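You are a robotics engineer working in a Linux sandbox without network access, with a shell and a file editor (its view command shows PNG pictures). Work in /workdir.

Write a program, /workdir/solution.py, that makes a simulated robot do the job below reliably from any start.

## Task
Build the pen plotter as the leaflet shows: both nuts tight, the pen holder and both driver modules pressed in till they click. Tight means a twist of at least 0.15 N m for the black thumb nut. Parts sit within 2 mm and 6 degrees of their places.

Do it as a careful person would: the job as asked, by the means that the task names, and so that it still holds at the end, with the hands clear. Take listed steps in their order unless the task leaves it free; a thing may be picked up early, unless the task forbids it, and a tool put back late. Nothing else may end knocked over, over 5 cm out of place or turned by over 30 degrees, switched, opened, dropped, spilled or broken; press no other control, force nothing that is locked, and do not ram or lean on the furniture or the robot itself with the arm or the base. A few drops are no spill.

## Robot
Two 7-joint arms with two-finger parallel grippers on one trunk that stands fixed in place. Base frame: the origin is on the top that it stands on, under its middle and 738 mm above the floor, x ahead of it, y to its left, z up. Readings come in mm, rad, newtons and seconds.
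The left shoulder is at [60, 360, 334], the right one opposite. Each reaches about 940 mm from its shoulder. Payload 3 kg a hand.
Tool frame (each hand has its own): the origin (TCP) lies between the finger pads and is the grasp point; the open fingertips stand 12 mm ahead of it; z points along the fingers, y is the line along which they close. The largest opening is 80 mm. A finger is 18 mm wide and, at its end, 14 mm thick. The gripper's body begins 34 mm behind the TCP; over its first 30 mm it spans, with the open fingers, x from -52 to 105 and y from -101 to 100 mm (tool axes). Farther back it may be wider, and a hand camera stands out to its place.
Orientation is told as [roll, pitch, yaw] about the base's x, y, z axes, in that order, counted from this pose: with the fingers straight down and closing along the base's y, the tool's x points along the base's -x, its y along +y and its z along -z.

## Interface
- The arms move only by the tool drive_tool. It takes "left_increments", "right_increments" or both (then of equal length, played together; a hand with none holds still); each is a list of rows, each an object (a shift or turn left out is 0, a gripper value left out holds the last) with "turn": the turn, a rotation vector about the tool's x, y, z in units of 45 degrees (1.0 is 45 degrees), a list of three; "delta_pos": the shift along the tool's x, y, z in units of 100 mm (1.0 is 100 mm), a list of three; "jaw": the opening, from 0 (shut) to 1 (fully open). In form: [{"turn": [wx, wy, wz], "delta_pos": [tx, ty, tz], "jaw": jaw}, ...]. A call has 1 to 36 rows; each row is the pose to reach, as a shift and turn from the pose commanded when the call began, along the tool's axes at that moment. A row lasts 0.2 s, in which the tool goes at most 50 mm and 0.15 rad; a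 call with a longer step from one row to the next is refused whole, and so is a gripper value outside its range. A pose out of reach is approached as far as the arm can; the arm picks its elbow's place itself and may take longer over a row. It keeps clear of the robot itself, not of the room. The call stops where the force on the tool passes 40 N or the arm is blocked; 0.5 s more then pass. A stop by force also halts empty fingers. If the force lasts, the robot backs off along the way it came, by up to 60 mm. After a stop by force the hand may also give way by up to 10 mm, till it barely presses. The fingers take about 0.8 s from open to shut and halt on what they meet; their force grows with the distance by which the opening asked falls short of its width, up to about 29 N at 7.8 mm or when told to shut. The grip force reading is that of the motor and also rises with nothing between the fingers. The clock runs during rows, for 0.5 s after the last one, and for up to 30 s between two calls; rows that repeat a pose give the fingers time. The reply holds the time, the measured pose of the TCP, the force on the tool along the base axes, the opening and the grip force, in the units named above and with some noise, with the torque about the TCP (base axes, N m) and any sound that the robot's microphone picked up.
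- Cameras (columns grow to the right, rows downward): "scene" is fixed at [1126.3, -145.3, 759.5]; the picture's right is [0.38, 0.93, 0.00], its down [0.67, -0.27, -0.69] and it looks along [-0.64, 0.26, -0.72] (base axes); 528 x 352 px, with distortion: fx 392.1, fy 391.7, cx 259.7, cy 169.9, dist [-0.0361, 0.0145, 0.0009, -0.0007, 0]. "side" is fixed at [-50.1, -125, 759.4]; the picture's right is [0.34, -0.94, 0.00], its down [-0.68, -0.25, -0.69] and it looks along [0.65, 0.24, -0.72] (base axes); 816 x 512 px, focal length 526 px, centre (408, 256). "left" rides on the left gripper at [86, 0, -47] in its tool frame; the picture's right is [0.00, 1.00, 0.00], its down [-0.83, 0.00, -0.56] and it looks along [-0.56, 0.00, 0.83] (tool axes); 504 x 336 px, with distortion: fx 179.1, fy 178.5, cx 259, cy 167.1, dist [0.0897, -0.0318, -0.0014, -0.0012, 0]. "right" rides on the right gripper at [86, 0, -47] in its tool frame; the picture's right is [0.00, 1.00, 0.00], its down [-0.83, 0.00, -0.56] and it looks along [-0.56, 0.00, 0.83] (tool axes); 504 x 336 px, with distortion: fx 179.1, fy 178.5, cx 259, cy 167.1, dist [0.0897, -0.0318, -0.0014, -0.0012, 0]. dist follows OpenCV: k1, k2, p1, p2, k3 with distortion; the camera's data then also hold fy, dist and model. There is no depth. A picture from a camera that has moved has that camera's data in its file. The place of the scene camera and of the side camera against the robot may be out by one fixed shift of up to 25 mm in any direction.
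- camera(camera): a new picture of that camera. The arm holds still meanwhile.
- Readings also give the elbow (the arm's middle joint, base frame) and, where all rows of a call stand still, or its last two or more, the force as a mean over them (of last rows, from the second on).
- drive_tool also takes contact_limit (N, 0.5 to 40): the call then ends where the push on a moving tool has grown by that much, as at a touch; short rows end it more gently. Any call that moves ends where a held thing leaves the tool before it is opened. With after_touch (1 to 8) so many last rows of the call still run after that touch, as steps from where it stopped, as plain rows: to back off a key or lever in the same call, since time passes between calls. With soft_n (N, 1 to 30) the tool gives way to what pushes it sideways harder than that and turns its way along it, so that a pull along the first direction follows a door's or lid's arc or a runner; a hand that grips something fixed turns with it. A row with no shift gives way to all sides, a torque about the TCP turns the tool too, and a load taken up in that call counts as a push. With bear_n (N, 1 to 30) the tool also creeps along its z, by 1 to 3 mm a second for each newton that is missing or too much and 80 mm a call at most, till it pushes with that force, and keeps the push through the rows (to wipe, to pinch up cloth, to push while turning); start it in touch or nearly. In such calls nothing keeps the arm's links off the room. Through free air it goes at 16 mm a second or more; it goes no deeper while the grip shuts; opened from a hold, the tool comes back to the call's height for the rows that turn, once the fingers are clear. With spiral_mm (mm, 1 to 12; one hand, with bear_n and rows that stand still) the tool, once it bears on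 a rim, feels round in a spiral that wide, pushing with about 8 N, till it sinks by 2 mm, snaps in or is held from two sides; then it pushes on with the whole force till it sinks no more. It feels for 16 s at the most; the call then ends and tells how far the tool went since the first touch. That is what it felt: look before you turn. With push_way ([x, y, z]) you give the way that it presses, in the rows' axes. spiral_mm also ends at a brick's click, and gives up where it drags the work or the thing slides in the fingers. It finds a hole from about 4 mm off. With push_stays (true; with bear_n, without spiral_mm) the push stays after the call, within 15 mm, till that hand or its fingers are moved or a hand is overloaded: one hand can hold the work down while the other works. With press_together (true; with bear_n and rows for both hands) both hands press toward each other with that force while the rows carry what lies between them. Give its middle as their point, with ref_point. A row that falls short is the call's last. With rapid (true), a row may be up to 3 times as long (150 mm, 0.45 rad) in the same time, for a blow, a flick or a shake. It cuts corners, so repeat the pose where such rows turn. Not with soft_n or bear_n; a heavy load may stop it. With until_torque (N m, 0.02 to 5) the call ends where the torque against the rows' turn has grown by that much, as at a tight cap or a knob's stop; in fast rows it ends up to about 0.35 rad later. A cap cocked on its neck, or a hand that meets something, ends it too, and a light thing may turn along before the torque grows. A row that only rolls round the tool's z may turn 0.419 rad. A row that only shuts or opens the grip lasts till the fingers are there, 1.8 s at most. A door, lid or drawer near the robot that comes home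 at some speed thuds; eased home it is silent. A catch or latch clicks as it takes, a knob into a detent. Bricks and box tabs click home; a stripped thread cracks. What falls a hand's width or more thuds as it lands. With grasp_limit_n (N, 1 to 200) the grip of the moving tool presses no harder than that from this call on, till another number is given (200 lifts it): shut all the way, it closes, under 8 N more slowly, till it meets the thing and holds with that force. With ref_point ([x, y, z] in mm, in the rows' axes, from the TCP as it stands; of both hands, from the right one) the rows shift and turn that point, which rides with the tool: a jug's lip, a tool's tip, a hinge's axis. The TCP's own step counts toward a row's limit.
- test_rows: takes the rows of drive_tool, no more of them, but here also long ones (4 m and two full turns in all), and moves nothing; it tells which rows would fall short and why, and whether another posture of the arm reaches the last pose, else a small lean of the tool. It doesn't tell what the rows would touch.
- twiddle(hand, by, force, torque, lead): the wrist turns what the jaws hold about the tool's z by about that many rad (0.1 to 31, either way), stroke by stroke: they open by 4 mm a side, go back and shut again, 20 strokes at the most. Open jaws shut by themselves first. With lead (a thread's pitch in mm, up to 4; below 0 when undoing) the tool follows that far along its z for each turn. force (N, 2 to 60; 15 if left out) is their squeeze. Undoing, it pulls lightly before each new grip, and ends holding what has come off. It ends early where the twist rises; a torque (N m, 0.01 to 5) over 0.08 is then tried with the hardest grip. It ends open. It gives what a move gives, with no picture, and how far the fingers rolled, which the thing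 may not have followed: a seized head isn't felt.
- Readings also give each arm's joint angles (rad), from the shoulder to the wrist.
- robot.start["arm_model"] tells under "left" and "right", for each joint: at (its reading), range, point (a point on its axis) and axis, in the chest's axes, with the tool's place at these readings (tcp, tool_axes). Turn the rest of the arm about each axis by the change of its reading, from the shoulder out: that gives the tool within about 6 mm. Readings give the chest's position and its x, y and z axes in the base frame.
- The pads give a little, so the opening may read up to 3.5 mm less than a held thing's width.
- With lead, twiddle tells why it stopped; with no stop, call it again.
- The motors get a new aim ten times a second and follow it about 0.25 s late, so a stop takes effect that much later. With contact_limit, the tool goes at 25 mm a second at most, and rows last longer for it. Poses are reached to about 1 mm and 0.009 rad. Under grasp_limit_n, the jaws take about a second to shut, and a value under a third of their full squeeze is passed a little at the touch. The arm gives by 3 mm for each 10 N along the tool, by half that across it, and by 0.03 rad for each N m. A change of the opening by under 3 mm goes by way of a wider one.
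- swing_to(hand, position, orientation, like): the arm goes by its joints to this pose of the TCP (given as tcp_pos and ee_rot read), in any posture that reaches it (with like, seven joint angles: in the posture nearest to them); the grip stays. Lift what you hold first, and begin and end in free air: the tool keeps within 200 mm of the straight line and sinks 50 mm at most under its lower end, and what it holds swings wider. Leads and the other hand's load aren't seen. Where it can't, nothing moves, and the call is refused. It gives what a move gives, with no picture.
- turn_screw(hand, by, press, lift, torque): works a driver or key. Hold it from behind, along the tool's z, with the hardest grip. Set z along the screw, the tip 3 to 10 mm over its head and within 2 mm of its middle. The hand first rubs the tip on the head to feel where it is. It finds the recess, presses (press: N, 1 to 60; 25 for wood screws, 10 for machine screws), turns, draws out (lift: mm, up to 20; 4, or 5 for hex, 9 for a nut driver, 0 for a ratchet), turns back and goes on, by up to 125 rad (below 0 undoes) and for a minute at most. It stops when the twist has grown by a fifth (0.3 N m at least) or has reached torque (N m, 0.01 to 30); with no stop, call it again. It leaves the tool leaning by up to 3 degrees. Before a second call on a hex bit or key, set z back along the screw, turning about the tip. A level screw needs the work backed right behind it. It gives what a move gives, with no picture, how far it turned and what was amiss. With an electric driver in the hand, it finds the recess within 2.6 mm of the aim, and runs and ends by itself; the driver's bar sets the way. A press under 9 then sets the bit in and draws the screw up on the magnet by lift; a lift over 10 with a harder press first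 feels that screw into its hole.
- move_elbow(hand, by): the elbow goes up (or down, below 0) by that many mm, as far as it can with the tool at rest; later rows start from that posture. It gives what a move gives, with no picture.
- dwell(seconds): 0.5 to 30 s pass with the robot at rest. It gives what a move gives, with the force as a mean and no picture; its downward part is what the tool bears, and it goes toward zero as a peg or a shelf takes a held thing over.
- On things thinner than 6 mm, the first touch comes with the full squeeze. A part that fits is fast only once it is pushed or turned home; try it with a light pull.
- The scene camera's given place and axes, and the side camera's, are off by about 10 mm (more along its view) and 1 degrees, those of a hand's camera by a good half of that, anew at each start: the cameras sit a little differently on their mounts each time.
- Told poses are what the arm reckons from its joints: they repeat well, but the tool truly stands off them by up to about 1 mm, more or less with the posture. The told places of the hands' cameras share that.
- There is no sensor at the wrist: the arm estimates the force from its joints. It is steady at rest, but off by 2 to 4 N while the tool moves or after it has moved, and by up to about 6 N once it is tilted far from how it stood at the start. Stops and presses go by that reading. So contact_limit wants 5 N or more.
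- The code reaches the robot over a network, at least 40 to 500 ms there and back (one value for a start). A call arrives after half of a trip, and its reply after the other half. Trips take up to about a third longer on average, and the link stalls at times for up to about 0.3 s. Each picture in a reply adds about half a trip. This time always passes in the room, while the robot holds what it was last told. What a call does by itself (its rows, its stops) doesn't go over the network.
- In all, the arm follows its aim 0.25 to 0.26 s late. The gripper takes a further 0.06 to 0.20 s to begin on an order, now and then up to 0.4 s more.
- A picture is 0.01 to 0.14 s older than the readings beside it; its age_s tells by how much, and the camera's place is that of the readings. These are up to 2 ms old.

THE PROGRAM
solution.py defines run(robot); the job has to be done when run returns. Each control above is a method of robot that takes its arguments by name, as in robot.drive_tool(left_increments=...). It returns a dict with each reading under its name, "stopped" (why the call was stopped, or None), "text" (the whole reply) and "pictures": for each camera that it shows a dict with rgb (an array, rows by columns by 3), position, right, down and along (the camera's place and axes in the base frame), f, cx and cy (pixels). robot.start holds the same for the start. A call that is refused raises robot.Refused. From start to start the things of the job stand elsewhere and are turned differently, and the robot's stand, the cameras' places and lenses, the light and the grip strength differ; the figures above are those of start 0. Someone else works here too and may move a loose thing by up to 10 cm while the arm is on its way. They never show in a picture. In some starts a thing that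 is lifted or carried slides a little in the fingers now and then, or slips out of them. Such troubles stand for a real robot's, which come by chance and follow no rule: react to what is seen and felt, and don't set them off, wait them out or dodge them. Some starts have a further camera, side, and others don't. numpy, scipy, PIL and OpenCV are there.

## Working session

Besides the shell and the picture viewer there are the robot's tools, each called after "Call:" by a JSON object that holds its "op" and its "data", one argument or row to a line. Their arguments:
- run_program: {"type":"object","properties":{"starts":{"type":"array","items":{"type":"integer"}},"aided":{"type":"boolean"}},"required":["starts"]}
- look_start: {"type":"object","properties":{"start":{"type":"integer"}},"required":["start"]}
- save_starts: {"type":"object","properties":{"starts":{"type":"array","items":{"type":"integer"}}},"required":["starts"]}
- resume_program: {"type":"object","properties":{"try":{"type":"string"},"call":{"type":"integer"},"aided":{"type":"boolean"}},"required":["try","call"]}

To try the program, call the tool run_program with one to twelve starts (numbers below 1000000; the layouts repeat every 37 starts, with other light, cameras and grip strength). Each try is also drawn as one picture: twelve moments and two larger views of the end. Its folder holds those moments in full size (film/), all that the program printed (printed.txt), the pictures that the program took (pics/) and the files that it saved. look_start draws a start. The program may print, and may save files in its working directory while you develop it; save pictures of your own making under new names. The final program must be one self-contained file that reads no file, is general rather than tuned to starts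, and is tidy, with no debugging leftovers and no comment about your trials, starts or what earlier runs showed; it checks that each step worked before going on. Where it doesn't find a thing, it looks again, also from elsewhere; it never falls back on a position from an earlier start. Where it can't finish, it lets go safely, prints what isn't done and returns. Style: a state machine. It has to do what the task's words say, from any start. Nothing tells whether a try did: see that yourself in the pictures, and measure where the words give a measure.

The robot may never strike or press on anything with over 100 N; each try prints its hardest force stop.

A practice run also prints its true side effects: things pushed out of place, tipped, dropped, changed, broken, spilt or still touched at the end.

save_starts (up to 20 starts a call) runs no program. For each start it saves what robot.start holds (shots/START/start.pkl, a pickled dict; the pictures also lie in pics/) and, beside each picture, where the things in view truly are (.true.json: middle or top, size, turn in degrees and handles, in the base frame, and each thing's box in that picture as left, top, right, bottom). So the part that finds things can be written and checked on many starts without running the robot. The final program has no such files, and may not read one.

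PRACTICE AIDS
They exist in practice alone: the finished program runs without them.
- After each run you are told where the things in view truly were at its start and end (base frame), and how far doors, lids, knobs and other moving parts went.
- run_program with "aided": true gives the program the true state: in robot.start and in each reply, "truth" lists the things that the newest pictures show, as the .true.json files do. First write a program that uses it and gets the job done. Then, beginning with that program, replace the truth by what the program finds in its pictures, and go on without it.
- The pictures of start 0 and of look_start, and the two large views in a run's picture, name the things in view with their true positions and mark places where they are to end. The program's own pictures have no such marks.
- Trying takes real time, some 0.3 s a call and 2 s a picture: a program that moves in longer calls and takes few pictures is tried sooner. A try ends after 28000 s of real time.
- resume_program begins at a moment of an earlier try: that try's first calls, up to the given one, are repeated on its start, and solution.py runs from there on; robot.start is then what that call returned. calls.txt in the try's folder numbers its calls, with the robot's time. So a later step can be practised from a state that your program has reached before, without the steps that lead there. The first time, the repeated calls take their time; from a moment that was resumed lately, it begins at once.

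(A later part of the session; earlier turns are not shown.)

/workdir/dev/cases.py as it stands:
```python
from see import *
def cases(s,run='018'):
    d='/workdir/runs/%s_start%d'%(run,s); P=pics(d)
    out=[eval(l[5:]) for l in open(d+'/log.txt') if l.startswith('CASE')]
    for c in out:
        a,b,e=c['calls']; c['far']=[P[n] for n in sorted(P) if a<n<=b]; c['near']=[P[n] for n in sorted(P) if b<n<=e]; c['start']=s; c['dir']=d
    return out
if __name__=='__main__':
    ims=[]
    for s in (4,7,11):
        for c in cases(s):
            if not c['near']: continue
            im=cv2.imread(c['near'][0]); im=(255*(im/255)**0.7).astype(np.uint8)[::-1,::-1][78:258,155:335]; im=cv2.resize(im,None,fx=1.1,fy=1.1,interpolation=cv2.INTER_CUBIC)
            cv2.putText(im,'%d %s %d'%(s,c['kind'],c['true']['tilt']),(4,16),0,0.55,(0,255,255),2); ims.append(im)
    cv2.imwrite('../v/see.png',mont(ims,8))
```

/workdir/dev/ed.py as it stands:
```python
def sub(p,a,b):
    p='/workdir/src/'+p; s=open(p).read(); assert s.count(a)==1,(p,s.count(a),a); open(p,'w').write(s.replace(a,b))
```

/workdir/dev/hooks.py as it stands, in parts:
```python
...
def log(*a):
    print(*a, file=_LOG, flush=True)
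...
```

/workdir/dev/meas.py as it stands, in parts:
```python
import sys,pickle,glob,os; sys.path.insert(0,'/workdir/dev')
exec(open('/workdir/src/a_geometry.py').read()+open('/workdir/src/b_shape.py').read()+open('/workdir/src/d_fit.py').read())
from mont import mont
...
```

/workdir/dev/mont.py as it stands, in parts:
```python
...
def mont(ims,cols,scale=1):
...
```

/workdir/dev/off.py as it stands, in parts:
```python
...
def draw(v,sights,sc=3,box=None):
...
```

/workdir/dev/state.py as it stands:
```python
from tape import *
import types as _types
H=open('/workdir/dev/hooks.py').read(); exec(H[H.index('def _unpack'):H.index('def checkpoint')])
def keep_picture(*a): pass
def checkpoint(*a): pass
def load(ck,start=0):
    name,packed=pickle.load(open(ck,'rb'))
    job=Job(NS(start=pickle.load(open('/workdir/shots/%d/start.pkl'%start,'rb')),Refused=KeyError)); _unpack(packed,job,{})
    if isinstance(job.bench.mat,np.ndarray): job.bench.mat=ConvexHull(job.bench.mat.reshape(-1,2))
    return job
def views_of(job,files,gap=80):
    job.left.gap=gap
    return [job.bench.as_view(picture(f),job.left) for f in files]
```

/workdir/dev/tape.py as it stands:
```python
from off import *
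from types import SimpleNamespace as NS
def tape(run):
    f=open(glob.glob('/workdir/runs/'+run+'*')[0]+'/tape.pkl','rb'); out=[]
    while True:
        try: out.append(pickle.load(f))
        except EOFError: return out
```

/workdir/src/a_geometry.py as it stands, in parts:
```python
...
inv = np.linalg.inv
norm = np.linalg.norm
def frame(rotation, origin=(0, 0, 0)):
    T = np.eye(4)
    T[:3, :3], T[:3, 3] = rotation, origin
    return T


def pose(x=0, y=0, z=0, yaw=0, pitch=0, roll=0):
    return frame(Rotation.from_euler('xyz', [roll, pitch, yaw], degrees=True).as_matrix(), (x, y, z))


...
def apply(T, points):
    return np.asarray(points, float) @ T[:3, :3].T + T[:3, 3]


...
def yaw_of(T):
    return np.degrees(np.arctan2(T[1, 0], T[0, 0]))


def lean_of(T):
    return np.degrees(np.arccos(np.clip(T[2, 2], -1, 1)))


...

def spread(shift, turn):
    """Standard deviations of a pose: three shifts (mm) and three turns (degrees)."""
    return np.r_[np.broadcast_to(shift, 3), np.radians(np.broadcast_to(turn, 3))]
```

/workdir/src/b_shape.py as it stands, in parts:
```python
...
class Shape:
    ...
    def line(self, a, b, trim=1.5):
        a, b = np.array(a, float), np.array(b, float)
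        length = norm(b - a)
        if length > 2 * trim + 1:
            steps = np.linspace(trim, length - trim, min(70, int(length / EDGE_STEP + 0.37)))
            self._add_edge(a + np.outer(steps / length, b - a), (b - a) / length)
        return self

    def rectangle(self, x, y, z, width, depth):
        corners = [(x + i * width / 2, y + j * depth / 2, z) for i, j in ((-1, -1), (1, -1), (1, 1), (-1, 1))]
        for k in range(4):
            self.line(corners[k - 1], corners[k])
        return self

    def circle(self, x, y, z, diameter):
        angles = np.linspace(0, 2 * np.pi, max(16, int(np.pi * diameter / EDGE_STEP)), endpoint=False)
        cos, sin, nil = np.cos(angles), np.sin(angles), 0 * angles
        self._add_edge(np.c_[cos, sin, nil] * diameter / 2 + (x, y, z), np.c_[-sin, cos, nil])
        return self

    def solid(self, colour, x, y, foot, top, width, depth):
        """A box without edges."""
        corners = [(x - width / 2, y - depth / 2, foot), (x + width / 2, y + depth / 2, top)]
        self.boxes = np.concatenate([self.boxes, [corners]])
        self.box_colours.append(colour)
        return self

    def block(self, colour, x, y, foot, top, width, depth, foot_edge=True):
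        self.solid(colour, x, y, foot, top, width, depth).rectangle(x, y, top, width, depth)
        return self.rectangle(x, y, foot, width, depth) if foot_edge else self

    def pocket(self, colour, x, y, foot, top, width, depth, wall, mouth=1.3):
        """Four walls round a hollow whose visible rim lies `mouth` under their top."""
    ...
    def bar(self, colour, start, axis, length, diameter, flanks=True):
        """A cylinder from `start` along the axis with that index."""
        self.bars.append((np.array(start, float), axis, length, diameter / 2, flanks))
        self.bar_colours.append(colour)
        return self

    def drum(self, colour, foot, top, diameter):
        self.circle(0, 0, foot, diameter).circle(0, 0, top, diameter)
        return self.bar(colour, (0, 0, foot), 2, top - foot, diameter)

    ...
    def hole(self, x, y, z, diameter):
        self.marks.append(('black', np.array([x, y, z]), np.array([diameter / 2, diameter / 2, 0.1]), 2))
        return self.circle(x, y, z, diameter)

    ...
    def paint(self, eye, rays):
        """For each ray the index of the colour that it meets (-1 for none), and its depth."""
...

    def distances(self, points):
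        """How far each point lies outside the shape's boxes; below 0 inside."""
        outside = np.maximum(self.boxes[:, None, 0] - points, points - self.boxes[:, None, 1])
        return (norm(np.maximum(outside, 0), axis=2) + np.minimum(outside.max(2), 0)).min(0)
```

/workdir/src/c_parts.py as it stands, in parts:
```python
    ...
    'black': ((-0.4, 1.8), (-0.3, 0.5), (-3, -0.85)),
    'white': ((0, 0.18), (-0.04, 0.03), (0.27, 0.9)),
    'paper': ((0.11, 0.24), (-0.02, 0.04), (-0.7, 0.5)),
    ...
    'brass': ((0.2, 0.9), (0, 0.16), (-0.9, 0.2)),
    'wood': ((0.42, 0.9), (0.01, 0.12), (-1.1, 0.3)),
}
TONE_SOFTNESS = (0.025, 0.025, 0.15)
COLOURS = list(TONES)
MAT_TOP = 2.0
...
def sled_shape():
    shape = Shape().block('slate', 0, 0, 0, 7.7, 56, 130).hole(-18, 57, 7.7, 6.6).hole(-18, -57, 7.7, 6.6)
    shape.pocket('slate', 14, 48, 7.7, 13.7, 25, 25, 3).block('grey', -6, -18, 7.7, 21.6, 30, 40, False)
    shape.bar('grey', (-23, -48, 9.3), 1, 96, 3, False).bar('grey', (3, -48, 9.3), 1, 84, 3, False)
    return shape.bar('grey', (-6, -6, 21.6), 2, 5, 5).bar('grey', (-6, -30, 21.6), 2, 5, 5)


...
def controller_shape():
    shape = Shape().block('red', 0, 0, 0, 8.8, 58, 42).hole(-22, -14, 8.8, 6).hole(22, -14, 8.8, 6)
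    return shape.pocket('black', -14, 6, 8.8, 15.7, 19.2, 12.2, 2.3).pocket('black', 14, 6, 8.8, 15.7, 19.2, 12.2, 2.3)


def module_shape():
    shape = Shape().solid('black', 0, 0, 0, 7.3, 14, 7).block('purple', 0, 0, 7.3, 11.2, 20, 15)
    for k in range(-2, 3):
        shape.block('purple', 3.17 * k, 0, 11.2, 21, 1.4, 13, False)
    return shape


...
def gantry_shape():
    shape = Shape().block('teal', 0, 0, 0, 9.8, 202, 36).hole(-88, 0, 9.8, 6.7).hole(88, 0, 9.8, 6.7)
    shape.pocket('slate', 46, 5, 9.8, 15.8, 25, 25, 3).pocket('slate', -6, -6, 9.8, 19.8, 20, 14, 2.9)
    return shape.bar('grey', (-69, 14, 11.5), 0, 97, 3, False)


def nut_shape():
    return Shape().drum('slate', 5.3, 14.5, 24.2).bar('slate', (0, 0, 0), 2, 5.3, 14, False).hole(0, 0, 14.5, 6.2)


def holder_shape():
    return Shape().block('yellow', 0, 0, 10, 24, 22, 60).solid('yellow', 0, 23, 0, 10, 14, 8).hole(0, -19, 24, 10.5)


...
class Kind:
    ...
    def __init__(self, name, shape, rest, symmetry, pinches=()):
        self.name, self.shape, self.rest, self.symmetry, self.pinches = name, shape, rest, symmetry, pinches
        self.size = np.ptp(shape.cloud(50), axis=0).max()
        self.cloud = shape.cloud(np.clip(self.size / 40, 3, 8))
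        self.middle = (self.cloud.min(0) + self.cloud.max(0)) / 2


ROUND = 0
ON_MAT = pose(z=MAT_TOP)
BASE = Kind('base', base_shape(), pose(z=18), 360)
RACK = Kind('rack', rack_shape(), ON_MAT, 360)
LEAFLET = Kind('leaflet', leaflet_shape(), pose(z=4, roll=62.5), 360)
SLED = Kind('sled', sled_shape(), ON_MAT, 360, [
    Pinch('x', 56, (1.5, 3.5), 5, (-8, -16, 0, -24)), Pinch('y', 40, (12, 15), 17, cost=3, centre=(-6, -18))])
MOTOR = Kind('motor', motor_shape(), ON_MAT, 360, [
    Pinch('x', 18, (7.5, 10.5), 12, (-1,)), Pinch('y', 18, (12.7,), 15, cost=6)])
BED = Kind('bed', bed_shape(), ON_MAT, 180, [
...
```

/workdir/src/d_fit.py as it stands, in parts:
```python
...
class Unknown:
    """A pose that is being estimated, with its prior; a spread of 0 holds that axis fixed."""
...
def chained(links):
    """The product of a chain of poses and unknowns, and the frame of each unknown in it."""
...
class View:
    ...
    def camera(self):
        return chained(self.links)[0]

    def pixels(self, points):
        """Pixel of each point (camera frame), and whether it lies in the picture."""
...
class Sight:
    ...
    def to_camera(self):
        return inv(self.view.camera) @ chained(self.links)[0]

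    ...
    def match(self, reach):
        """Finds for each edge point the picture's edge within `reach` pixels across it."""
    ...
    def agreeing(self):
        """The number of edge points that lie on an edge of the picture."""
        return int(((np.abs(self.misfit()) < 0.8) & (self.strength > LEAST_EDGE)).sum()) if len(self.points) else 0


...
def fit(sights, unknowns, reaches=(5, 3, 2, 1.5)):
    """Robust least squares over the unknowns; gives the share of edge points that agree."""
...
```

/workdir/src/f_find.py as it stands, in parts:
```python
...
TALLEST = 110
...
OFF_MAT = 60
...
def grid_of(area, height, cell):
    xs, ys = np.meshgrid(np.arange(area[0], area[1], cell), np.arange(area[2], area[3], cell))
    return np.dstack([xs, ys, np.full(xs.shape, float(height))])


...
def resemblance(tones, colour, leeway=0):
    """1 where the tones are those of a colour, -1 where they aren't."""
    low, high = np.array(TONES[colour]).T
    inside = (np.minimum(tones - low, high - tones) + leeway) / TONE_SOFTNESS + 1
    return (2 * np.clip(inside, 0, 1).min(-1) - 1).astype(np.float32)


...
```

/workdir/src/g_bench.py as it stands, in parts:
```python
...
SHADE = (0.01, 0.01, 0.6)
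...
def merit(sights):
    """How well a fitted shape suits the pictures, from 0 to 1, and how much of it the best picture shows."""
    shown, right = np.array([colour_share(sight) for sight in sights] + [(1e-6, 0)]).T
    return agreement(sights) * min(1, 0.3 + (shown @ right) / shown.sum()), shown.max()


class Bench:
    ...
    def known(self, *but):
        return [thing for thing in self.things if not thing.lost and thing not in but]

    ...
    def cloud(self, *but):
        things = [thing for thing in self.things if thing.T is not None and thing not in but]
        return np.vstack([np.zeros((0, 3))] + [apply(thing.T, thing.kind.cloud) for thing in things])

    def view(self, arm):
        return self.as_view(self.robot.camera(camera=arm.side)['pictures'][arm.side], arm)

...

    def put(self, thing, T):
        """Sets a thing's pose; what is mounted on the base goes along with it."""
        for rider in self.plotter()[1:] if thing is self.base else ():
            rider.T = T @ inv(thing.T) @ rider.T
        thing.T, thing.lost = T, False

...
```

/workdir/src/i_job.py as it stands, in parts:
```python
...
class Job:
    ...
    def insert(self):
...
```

View /workdir/v/see.png

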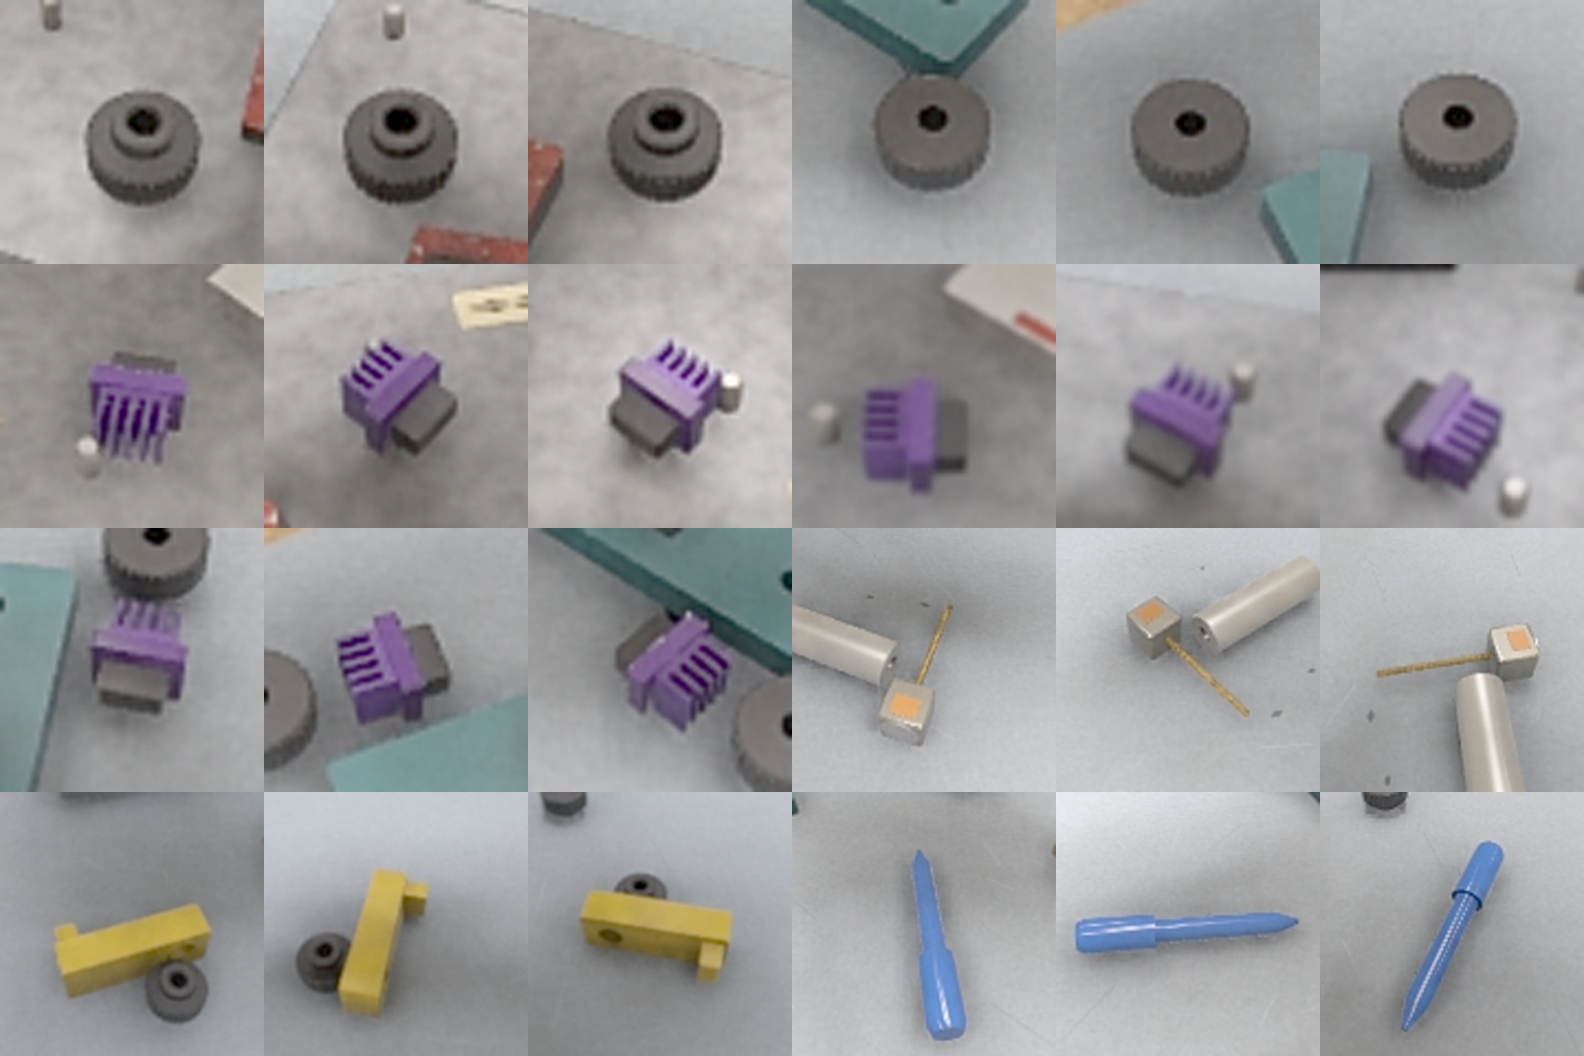

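```bash
cd /workdir; cp -r src src_v1; cat > src/f_hunt.py <<'E'
# ----------------------------------------------------------------------------
# Hunting: a part that has fallen may lie any way up, so many poses are bred against the pictures' colours
# ----------------------------------------------------------------------------

SILHOUETTE_POINTS = 70
BROOD = 24
GENERATIONS = ((400, 7.0), (250, 5.0), (160, 4.0), (110, 3.0), (80, 2.2), (50, 1.6), (30, 1.2), (20, 0.8), (14, 0.5))


def sphere(count):
    """Directions spread evenly over all sides."""
    height = 1 - (2 * np.arange(count) + 1) / count
    angle = np.pi * (3 - np.sqrt(5)) * np.arange(count)
    return np.c_[np.sqrt(1 - height ** 2)[:, None] * np.c_[np.cos(angle), np.sin(angle)], height]


SIDES = sphere(160)


@cache
def silhouettes(kind):
    """For each side that a part may be seen from: points (from its middle) that fill its outline, colours, area."""
    random, points, colours, areas = np.random.default_rng(0), [], [], []
    for side in SIDES:
        axes = np.linalg.svd((kind.cloud - kind.middle) @ (np.eye(3) - np.outer(side, side)), False)[2][:2]
        flat = (kind.cloud - kind.middle) @ axes.T
        eye = kind.middle + 2000 * side
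        rays = random.uniform(flat.min(0), flat.max(0), (12 * SILHOUETTE_POINTS, 2)) @ axes - 2000 * side
        colour, depth = kind.shape.paint(eye, rays)
        hit = np.resize(np.flatnonzero(colour >= 0), SILHOUETTE_POINTS)
        points.append(eye + rays[hit] * depth[hit, None] - kind.middle)
        colours.append(colour[hit])
        areas.append(np.ptp(flat, axis=0).prod() * (colour >= 0).mean())
    return np.array(points, np.float32), np.array(colours), np.array(areas) / np.mean(areas)


class Clues:
    """For one view, where some colours show and the things that are known don't account for them."""

    def __init__(self, view, palette, known, mat):
        self.view, self.eye, self.to_camera = view, view.camera[:3, 3], inv(view.camera)
        rays = view.rays(2) @ view.camera[:3, :3].T
        depth = np.where(rays[:, 2] < -0.05, -(self.eye[2] + 2) / rays[:, 2], 1e4)
        off_mat = outside(mat, self.eye[:2] + rays[:, :2] * depth[:, None])
        expected, ignored = np.full(len(rays), COLOURS.index('mat')), off_mat > OFF_MAT
        for thing in known:
            N, way = inv(thing.T), thing.middle - self.eye
            near = np.flatnonzero(norm(np.cross(rays, way), axis=1) < 0.9 * thing.kind.size * norm(rays, axis=1))
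            colour, distance = thing.kind.shape.paint(apply(N, self.eye), rays[near] @ N[:3, :3].T)
            front = distance < depth[near]
            expected[near[front]], depth[near[front]] = colour[front], distance[front]
            ignored[near[front]] = thing.kind is LEAFLET
        self.depth = depth.reshape((view.height + 1) // 2, -1)
        brightness = np.clip(60 * view.tones[..., 2] + 180, 0, 255).astype(np.uint8)
        plain = cv2.absdiff(brightness, cv2.medianBlur(brightness, 75)) < 8
        explained = self.grown(ignored) | self.grown(off_mat > -15) & (resemblance(view.tones, 'table') > -1)
        for index in np.unique(expected):
            name = COLOURS[index]
            alike = resemblance(view.tones, name, 0 if name == 'mat' else SHADE) > -0.5
            explained |= self.grown(expected == index) & alike & (plain if name == 'steel' else True)
        maps = [resemblance(view.tones, COLOURS[index], (0, 0, 0.1)) for index in palette]
        self.maps = np.dstack([np.where(m > 0, m * ~explained, 0.6 * m) * view.free for m in maps])

    def grown(self, cells):
        cells = cv2.dilate(cells.reshape(self.depth.shape).astype(np.uint8), np.ones((3, 3)))
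        return cv2.resize(cells, (self.view.width, self.view.height), interpolation=cv2.INTER_NEAREST) > 0

    def read(self, points, layers, blur):
        """The clues at points in the camera's frame; those out of sight or behind something give none."""
        maps = cv2.GaussianBlur(self.maps, (0, 0), blur).reshape(self.maps.shape)
        uv, inside = self.view.pixels(points)
        u, v = (np.where(inside, uv[..., k] + 0.5, 0).astype(int) for k in (0, 1))
        values = maps.max(2)[v, u] if layers is None else maps[v, u, layers]
        return values * (inside & (points[..., 2] < self.depth[v // 2, u // 2] + 6))


class Hunt:
    """Scores and breeds poses of one part. Many poses at once are kept as rotations and places of its middle."""

    def __init__(self, views, kind, known, mat, area):
        self.kind, self.mat, self.area = kind, mat, area
        self.points, colours, self.areas = silhouettes(kind)
        palette = np.unique(colours)
        self.layers = np.searchsorted(palette, colours)
        self.clues = [Clues(view, palette, known, mat) for view in views]
        self.supports = [thing for thing in known if len(thing.kind.shape.boxes)]
        self.corners = farthest_apart(kind.hull.points[kind.hull.vertices], 20) - kind.middle

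    def gaps(self, turns, middles):
        """How far each pose floats above the bench and the things on it; below 0 where it sinks into them."""
        corners = self.corners @ turns.transpose(0, 2, 1) + middles[:, None]
        gaps = corners[..., 2].min(1) - MAT_TOP * (outside(self.mat, middles[:, :2]) < 0)
        for thing in self.supports:
            near = np.flatnonzero(norm(middles - thing.middle, axis=1) < 0.7 * (thing.kind.size + self.kind.size))
            distances = thing.kind.shape.distances(apply(inv(thing.T), corners[near].reshape(-1, 3)))
            gaps[near] = np.minimum(gaps[near], distances.reshape(-1, len(self.corners)).min(1))
        return gaps

    def scores(self, turns, middles, blur):
        total = 0
        for clues in self.clues:
            side = (np.einsum('nij,ni->nj', turns, clues.eye - middles) @ SIDES.T).argmax(1)
            seen = self.points[side] @ (clues.to_camera[:3, :3] @ turns).transpose(0, 2, 1)
            seen += apply(clues.to_camera, middles)[:, None]
            pixel = norm(clues.eye - np.median(middles, 0)) / clues.view.focal[0]
            total += self.areas[side] * clues.read(seen, self.layers[side], max(0.5, blur / pixel)).mean(1)
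        return total / len(self.clues) - 0.05 * np.maximum(0, np.abs(self.gaps(turns, middles)) - 1 - 2 * blur)

    def score(self, T):
        return self.scores(T[None, :3, :3], apply(T, [self.kind.middle]), 0.3)[0]

    def settled(self, T):
        """The pose into which the part would sink from T on a level support."""
        down = self.kind.settle(-T[2:3, :3])[0]
        turn = Rotation.align_vectors([-Z], [T[:3, :3] @ down])[0].as_matrix() @ T[:3, :3]
        middle = apply(T, self.kind.middle)
        for _ in range(3):
            middle[2] -= self.gaps(turn[None], middle[None])[0]
        return frame(turn, middle) @ pose(*-self.kind.middle)

    def distinct(self, turns, middles, order, count, spacing):
        """The first `count` poses of `order` that differ from each other."""
        marks = np.outer((-1, 1), Z) * self.kind.size / 2 if self.kind.symmetry == ROUND else self.corners[:4]
        places = marks @ turns[order].transpose(0, 2, 1) + middles[order, None]
        kept = []
        for k, place in enumerate(places):
            if len(kept) < count and (not kept or norm(places[kept] - place, axis=2).max(1).min() > spacing):
                kept.append(k)
        return order[kept]

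    def breed(self):
        """Poses within the area that suit the clues, the best first."""
        random, area, count = np.random.default_rng(0), self.area, GENERATIONS[0][0] * BROOD
        cell = max(3.0, (area[1] - area[0]) / 170)
        cells = np.vstack([grid_of(area, z, cell).reshape(-1, 3) for z in np.arange(4, TALLEST + 20, cell)])
        support = np.mean([clues.read(apply(clues.to_camera, cells), None, 1.5) for clues in self.clues], 0)
        support = np.maximum(support - cells[:, 2] / 1000, 1e-3) ** 5
        turns = Rotation.random(count, random).as_matrix()
        anchors = self.points.reshape(-1, 3)[random.integers(self.points.size // 3, size=count)]
        middles = cells[random.choice(len(cells), count, p=support / support.sum())]
        middles -= 0.7 * np.einsum('nij,nj->ni', turns, anchors)
        scores = self.scores(turns, middles, 3)
        squares = (self.points ** 2).mean((0, 1))
        strides = np.r_[np.maximum(0.7, np.sqrt(squares) / 17), 0.9 / np.sqrt(squares.sum() - squares)]
        for count, reach in GENERATIONS:
            best = self.distinct(turns, middles, np.argsort(-scores)[:2 * count], count, 4 + self.kind.size / 12)
            twists = random.normal(size=(len(best), BROOD, 6)) * random.uniform(0.1, 1, (len(best), BROOD, 1))
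            twists *= (np.arange(BROOD) > 0)[:, None] * reach * strides
            middles = (middles[best, None] + twists[..., :3] @ turns[best].transpose(0, 2, 1)).reshape(-1, 3)
            turns = np.repeat(turns[best], BROOD, 0) @ Rotation.from_rotvec(twists[..., 3:].reshape(-1, 3)).as_matrix()
            scores = self.scores(turns, middles, 0.4 * reach)
            best = np.arange(len(best)) * BROOD + scores.reshape(-1, BROOD).argmax(1)
            scores, turns, middles = scores[best], turns[best], middles[best]
        return [frame(turns[k], middles[k]) @ pose(*-self.kind.middle) for k in np.argsort(-scores)]


E
python3 - <<'E'
import sys; sys.path.insert(0,'dev')
from ed import sub
sub('a_geometry.py','''def spread(shift, turn):''','''def outside(hull, points):
    """About how far each point lies outside a convex hull; below 0 inside."""
    return (points @ hull.equations[:, :-1].T + hull.equations[:, -1]).max(-1)


def farthest_apart(points, count):
    chosen = [points[norm(points - points.mean(0), axis=1).argmax()]]
    while len(chosen) < count:
        chosen.append(points[cKDTree(chosen).query(points)[0].argmax()])
    return np.array(chosen)


def spread(shift, turn):''')
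sub('b_shape.py','''        return self.rectangle(x, y, foot, width, depth) if foot_edge else self
''','''        for i, j in itertools.product((-0.5, 0.5), repeat=2):
            self.line((x + i * width, y + j * depth, foot), (x + i * width, y + j * depth, top), 2)
        return self.rectangle(x, y, foot, width, depth) if foot_edge else self
''')
sub('b_shape.py','''    def distances(self, points):''','''    def centre_of_mass(self):
        masses = [np.prod(high - low) for low, high in self.boxes]
        masses += [np.pi * radius ** 2 * length for _, _, length, radius, _ in self.bars]
        middles = [*self.boxes.mean(1)] + [start + np.eye(3)[axis] * length / 2 for start, axis, length, *_ in self.bars]
        return np.average(middles, 0, masses)

    def distances(self, points):''')
sub('c_parts.py',"""    'wood': ((0.42, 0.9), (0.01, 0.12), (-1.1, 0.3)),
""","""    'wood': ((0.42, 0.9), (0.01, 0.12), (-1.1, 0.3)),
    'table': ((0.25, 1.1), (0, 0.16), (-1.1, 0.5)),
""")
sub('c_parts.py',"""    shape.pocket('slate', 14, 48, 7.7, 13.7, 25, 25, 3).block""","""    shape.hole(-18, 57, 0, 6.6).hole(-18, -57, 0, 6.6)
    shape.pocket('slate', 14, 48, 7.7, 13.7, 25, 25, 3).block""")
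sub('c_parts.py',"""    return shape.pocket('black', -14, 6""","""    shape.hole(-22, -14, 0, 6).hole(22, -14, 0, 6)
    return shape.pocket('black', -14, 6""")
sub('c_parts.py',"""Shape().solid('black', 0, 0, 0, 7.3, 14, 7).block""","""Shape().block('plug', 0, 0, 0, 7.3, 14, 7).block""")
sub('c_parts.py',"""    'white': (""","""    'plug': ((-0.1, 0.3), (-0.08, 0.1), (-3, -0.35)),
    'white': (""")
sub('c_parts.py',"""    shape.pocket('slate', 46, 5, 9.8""","""    shape.hole(-88, 0, 0, 6.7).hole(88, 0, 0, 6.7)
    shape.pocket('slate', 46, 5, 9.8""")
sub('c_parts.py',"""    return Shape().drum('slate', 5.3, 14.5, 24.2).bar('slate', (0, 0, 0), 2, 5.3, 14, False).hole(0, 0, 14.5, 6.2)""",
"""    shape = Shape().drum('slate', 5.3, 14.5, 24.2).hole(0, 0, 14.5, 6.2)
    return shape.bar('slate', (0, 0, 0), 2, 5.3, 13, False).circle(0, 0, 0, 12.6).hole(0, 0, 0, 6.6)""")
sub('c_parts.py',"""    return Shape().block('yellow', 0, 0, 10, 24, 22, 60).solid('yellow', 0, 23, 0, 10, 14, 8).hole(0, -19, 24, 10.5)""",
"""    shape = Shape().block('yellow', 0, 0, 10, 24, 22, 60).block('yellow', 0, 23, 0, 10, 14, 8)
    return shape.hole(0, -19, 24, 10.5).hole(0, -19, 10, 10.5)""")
sub('c_parts.py',"""        self.middle = (self.cloud.min(0) + self.cloud.max(0)) / 2
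""","""        self.middle = (self.cloud.min(0) + self.cloud.max(0)) / 2
        self.balance = shape.centre_of_mass()
        self.hull = ConvexHull(self.cloud)

    def settle(self, downs):
        \"\"\"For directions of gravity in the part's frame, those that hold once it has toppled to rest.\"\"\"
        normals = self.hull.equations[:, :3]
        heights = -normals @ self.balance - self.hull.equations[:, 3]
        for _ in range(8):
            downs = normals[(downs @ (normals.T / heights)).argmax(1)]
        return downs
""")
sub('g_bench.py','''    def put(self, thing, T):''','''    def hunt(self, views, thing, area):
        """The likeliest pose of a part that may lie any way up, its merit, and how well it suits the clues."""
        kind, tried = thing.kind, []
        hunt = Hunt(views, kind, self.known(thing), self.mat, area)
        starts = [(T, 0) for T in hunt.breed()]
        starts += [(hunt.settled(T @ flip), 1) for T, _ in starts[:2] for flip in kind.flips]
        starts += [(hunt.settled(T), 1) for T, resting in starts if not resting]
        for T, resting in starts:
            middle = pose(*apply(T, kind.middle))
            if hunt.score(T) < 0.4 * hunt.score(starts[0][0]):
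                continue
            unknown = Unknown(middle, spread((4, 4, 0.3), (0.5, 0.5, 10)) if resting else spread(3, 8))
            links = [unknown, inv(middle) @ T]
            sights = self.sights(views, thing, links)
            fit(sights, [unknown], (6, 4, 2.5, 1.5))
            T = chained(links)[0]
            edges = sum(2 * sight.agreeing() - len(sight.points) for sight in sights)
            tried.append((hunt.score(T), edges, resting, merit(sights)[0], T))
        most = max([edges for _, edges, *_ in tried] + [40])
        tried.sort(key=lambda t: t[0] + t[1] / most + 0.1 * t[2], reverse=True)
        for t in tried[:6]: log('     hunt', kind.name, '%.2f %d %d %.2f' % t[:4], apply(t[4], kind.middle), t[4][2, :3])
        score, _, _, quality, T = tried[0] if tried else (0, 0, 0, 0, starts[0][0])
        return T, quality, score

    def put(self, thing, T):''')
sub('c_parts.py',"""        self.hull = ConvexHull(self.cloud)
""","""        self.hull = ConvexHull(self.cloud)
        turns = [pose(roll=180)] if symmetry == ROUND else [pose(roll=180), pose(pitch=180), pose(yaw=180)]
        turns += [pose(pitch=90), pose(pitch=-90)] * (name in ('motor', 'module'))
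        self.flips = [pose(*self.middle) @ turn @ pose(*-self.middle) for turn in turns]
""")
E
cat > dev/h1.py <<'E'
from state import *
from cases import cases
s=int(sys.argv[1]); C=cases(s); J=load(glob.glob(C[0]['dir']+'/ck/*')[0]); B=J.bench; ims=[]; VERBOSE[0]=False
for c in C:
    th=B.things[c['index']]; th.lost=True
    if not c['near']: continue
    near=views_of(J,c['near']); t=c['true']; t0=time.time(); x,y,_=t['centre']
    VERBOSE[0]=th.kind.name in sys.argv[2:]
    T,q,sc=B.hunt(near,th,(x-50,x+50,y-50,y+50))
    print(c['kind'],'q %.2f score %.2f'%(q,sc),apply(T,th.kind.middle)-t['centre'],'tilt %.0f/%d'%(lean_of(T),t['tilt']),'yaw %.0f/%d'%(yaw_of(T),t['yaw']),'%.1fs'%(time.time()-t0),flush=True)
    S=B.sights(near,th,[T]); [x.match(1.5) for x in S]; h=min(110,int(th.kind.size*0.6+15))
    for v in near[:2]: ims.append(cv2.resize(draw(v,S,4,(259-h,168-h,259+h,168+h)),(200,200),interpolation=cv2.INTER_AREA))
    th.T=T; th.lost=False
cv2.imwrite('../v/h%d.png'%s,mont(ims,8))
E
cd dev; export OMP_NUM_THREADS=1 OPENBLAS_NUM_THREADS=1; (python3 h1.py 4 > /tmp/h4.txt 2>&1;  python3 h1.py 11 >> /tmp/h4.txt 2>&1 ) & python3 h1.py 7; wait; cat /tmp/h4.txt
```

```text
sled q 0.88 score 1.22 [ 1.15 -1.18 -0.52] tilt 0/0 yaw 60/60 9.1s
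bed q 0.54 score -0.22 [  1.71  -3.41 -11.97] tilt 16/0 yaw -172/-164 7.5s
controller q 0.91 score 0.85 [ 0.73 -0.35  0.05] tilt 13/13 yaw -172/-172 10.4s
spacer q 0.93 score 0.75 [ 0.88 -0.41 -0.1 ] tilt 0/0 yaw -136/-119 5.7s
nut q 0.94 score 1.17 [ 1.06 -0.11 -0.43] tilt 0/0 yaw -70/90 5.7s
module q 0.93 score 0.80 [ 1.32 -0.19 -0.34] tilt 90/93 yaw 78/-102 8.7s
pen q 0.96 score 1.03 [ 0.25  0.17 -0.19] tilt 87/87 yaw -100/71 6.4s
module q 0.94 score 0.77 [ 0.65 -0.3  -0.27] tilt 90/90 yaw -129/50 8.4s
nut q 0.94 score 1.14 [ 0.71  0.19 -0.85] tilt 180/180 yaw -83/169 6.1s
motor q 0.52 score 0.66 [-16.32 -12.8   -0.42] tilt 90/0 yaw 175/-168 6.1s
spacer q 0.90 score 1.07 [ 1.03 -0.75  0.03] tilt 90/90 yaw 25/24 8.4s
gantry q 0.91 score 1.03 [ 0.18 -0.16 -0.01] tilt 0/0 yaw -22/-22 8.6s
sled q 0.93 score 1.20 [ 0.47 -0.26 -0.5 ] tilt 0/0 yaw -11/-11 9.0s
controller q 0.83 score 0.88 [0.21 0.3  0.41] tilt 23/23 yaw -19/-19 9.3s
motor q 0.79 score 0.83 [ 0.02 -0.6  -0.36] tilt 180/180 yaw -42/-42 7.6s
spacer q 0.94 score 1.09 [ 0.23 -0.12 -0.95] tilt 90/90 yaw 76/-104 6.0s
nut q 0.88 score 1.01 [-0.12 -0.12 -0.59] tilt 180/180 yaw 128/-89 6.4s
module q 0.85 score 0.81 [-0.35 -0.31 -0.26] tilt 90/93 yaw 104/-76 7.3s
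pen q 0.95 score 1.05 [-0.01 -0.64 -0.12] tilt 87/87 yaw -100/79 10.3s
module q 0.85 score 0.68 [-0.29 -0.06 -0.46] tilt 90/90 yaw -112/68 5.6s
nut q 0.89 score 1.12 [-0.38 -0.86 -0.59] tilt 180/180 yaw 103/76 6.5s
motor q 0.35 score 0.33 [ 3.63 -9.87 -2.48] tilt 90/18 yaw 110/8 8.7s
sled q 0.91 score 1.16 [ 0.51 -0.64 -0.67] tilt 0/0 yaw -6/-6 5.8s
bed q 0.94 score 0.45 [ 0.45  0.66 -0.14] tilt 0/0 yaw 22/-159 4.9s
controller q 0.87 score 0.94 [ 0.69  0.67 -0.01] tilt 0/0 yaw -1/-1 7.3s
motor q 0.85 score 0.87 [ 1.09 -0.53 -0.3 ] tilt 0/0 yaw 134/134 6.6s
nut q 0.92 score 1.13 [-0.13  0.19 -0.6 ] tilt 180/180 yaw -102/28 3.9s
holder q 0.90 score 0.75 [ 0.04 -0.26  0.4 ] tilt 90/90 yaw -38/155 6.1s
pen q 0.94 score 1.11 [0.32 0.23 0.03] tilt 87/87 yaw -43/131 6.4s
module q 0.91 score 0.82 [ 0.17  0.33 -1.  ] tilt 90/90 yaw -32/148 6.4s
nut q 0.95 score 1.14 [ 1.07  0.17 -0.46] tilt 180/180 yaw 79/-31 3.9s
motor q 0.65 score 0.65 [-13.96  -9.98   9.63] tilt 16/0 yaw 10/133 6.4s
spacer q 0.86 score 1.01 [ 1.01  0.29 -0.05] tilt 90/90 yaw 92/91 7.1s
gantry q 0.87 score 1.27 [0.99 0.05 0.74] tilt 164/162 yaw 3/3 11.3s
```

```bash
cd /workdir/dev; cat > h2.py <<'E'
from state import *
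from cases import cases
ims=[]
for s,k in eval(sys.argv[1]):
    C=cases(s); J=load(glob.glob(C[0]['dir']+'/ck/*')[0]); B=J.bench
    for c in C[:k+1]:
        th=B.things[c['index']]; th.lost=True
        if not c['near']: continue
        near=views_of(J,c['near']); t=c['true']; x,y,_=t['centre']
        key='/tmp/h_%d_%d.pkl'%(s,c['calls'][0])
        if c is not C[k] and os.path.exists(key): T=pickle.load(open(key,'rb'))
        else:
            VERBOSE[0]=c is C[k]; T,q,sc=B.hunt(near,th,(x-50,x+50,y-50,y+50)); pickle.dump(T,open(key,'wb'))
        if c is C[k]:
            print(t); S=B.sights(near,th,[T]); [x.match(1.5) for x in S]; h=70; H=Hunt(near,th.kind,B.known(th),B.mat,None)
            for v in near: ims.append(cv2.resize(draw(v,S,4,(259-h,168-h,259+h,168+h)),(260,260),interpolation=cv2.INTER_AREA))
            for cl in H.clues:
                m=np.dstack([cl.maps[...,i%cl.maps.shape[2]] for i in range(3)]); ims.append(cv2.resize(np.clip(127+127*m,0,255).astype(np.uint8)[168-h:168+h,259-h:259+h][::-1,::-1],(260,260)))
        th.T=T; th.lost=False
cv2.imwrite('../v/see.png',mont(ims,6))
E
export OMP_NUM_THREADS=1 OPENBLAS_NUM_THREADS=1; python3 h2.py "[(7,1),(7,10),(4,9)]"
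```

```text
     hunt bed -0.22 16 0 0.54 [536.71 188.59  11.03] [0.08 0.26 0.96]
     hunt bed -0.19 -91 0 0.40 [541.22 178.09  28.08] [ 0.93 -0.15 -0.35]
     hunt bed -0.07 -97 0 0.40 [542.82 177.36  31.77] [-0.13 -0.95 -0.27]
     hunt bed -0.13 -106 0 0.40 [548.55 185.28  39.34] [-0.28  0.82  0.51]
     hunt bed 0.05 -114 0 0.38 [543.17 182.05  31.78] [-0.08  0.97  0.25]
     hunt bed -0.09 -115 0 0.38 [550.84 191.1   36.69] [ 0.96 -0.2  -0.21]
{'name': 'paper bed', 'centre': [535.0, 192.0, 23.0], 'size': [58.0, 58.0, 9.0], 'yaw': -164.0, 'tilt': 0, 'foot_top_z': [18.0, 27.0]}
     hunt motor 0.66 12 1 0.52 [277.68  31.2   10.58] [-1.  0.  0.]
     hunt motor 0.77 -11 0 0.48 [258.04  29.69  15.9 ] [ 0.95 -0.09 -0.31]
     hunt motor 0.69 -11 0 0.48 [280.25  30.43  20.77] [-0.88 -0.32  0.35]
     hunt motor 0.68 -14 0 0.48 [254.1   32.7   19.94] [-0.98 -0.22 -0.03]
     hunt motor 0.71 -23 1 0.47 [276.54  42.62  10.41] [-1. -0. -0.]
     hunt motor 0.77 -29 0 0.47 [260.71  34.31  18.79] [-0.8  -0.2  -0.56]
{'name': 'sled motor', 'centre': [294.0, 44.0, 11.0], 'size': [18.0, 68.0, 18.0], 'yaw': -168.0, 'tilt': 0, 'foot_top_z': [2.0, 20.0]}
     hunt motor 0.33 -116 1 0.35 [328.63   3.13  10.52] [-1. -0. -0.]
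     hunt motor 0.42 -133 0 0.35 [331.39  -1.88  14.61] [ 0.25 -0.22 -0.94]
     hunt motor 0.35 -140 1 0.34 [330.57  -0.16  10.82] [-1.  0.  0.]
     hunt motor 0.22 -143 1 0.29 [328.25   3.2   11.18] [1. 0. 0.]
     hunt motor 0.24 -144 0 0.34 [329.07  -3.06   6.85] [-0.35 -0.02 -0.94]
     hunt motor 0.33 -151 0 0.31 [364.78 -12.27   9.56] [-0.22 -0.03 -0.97]
{'name': 'sled motor', 'centre': [325.0, 13.0, 13.0], 'size': [18.0, 68.0, 18.0], 'yaw': 8.0, 'tilt': 18, 'foot_top_z': [-6.0, 33.0]}
```

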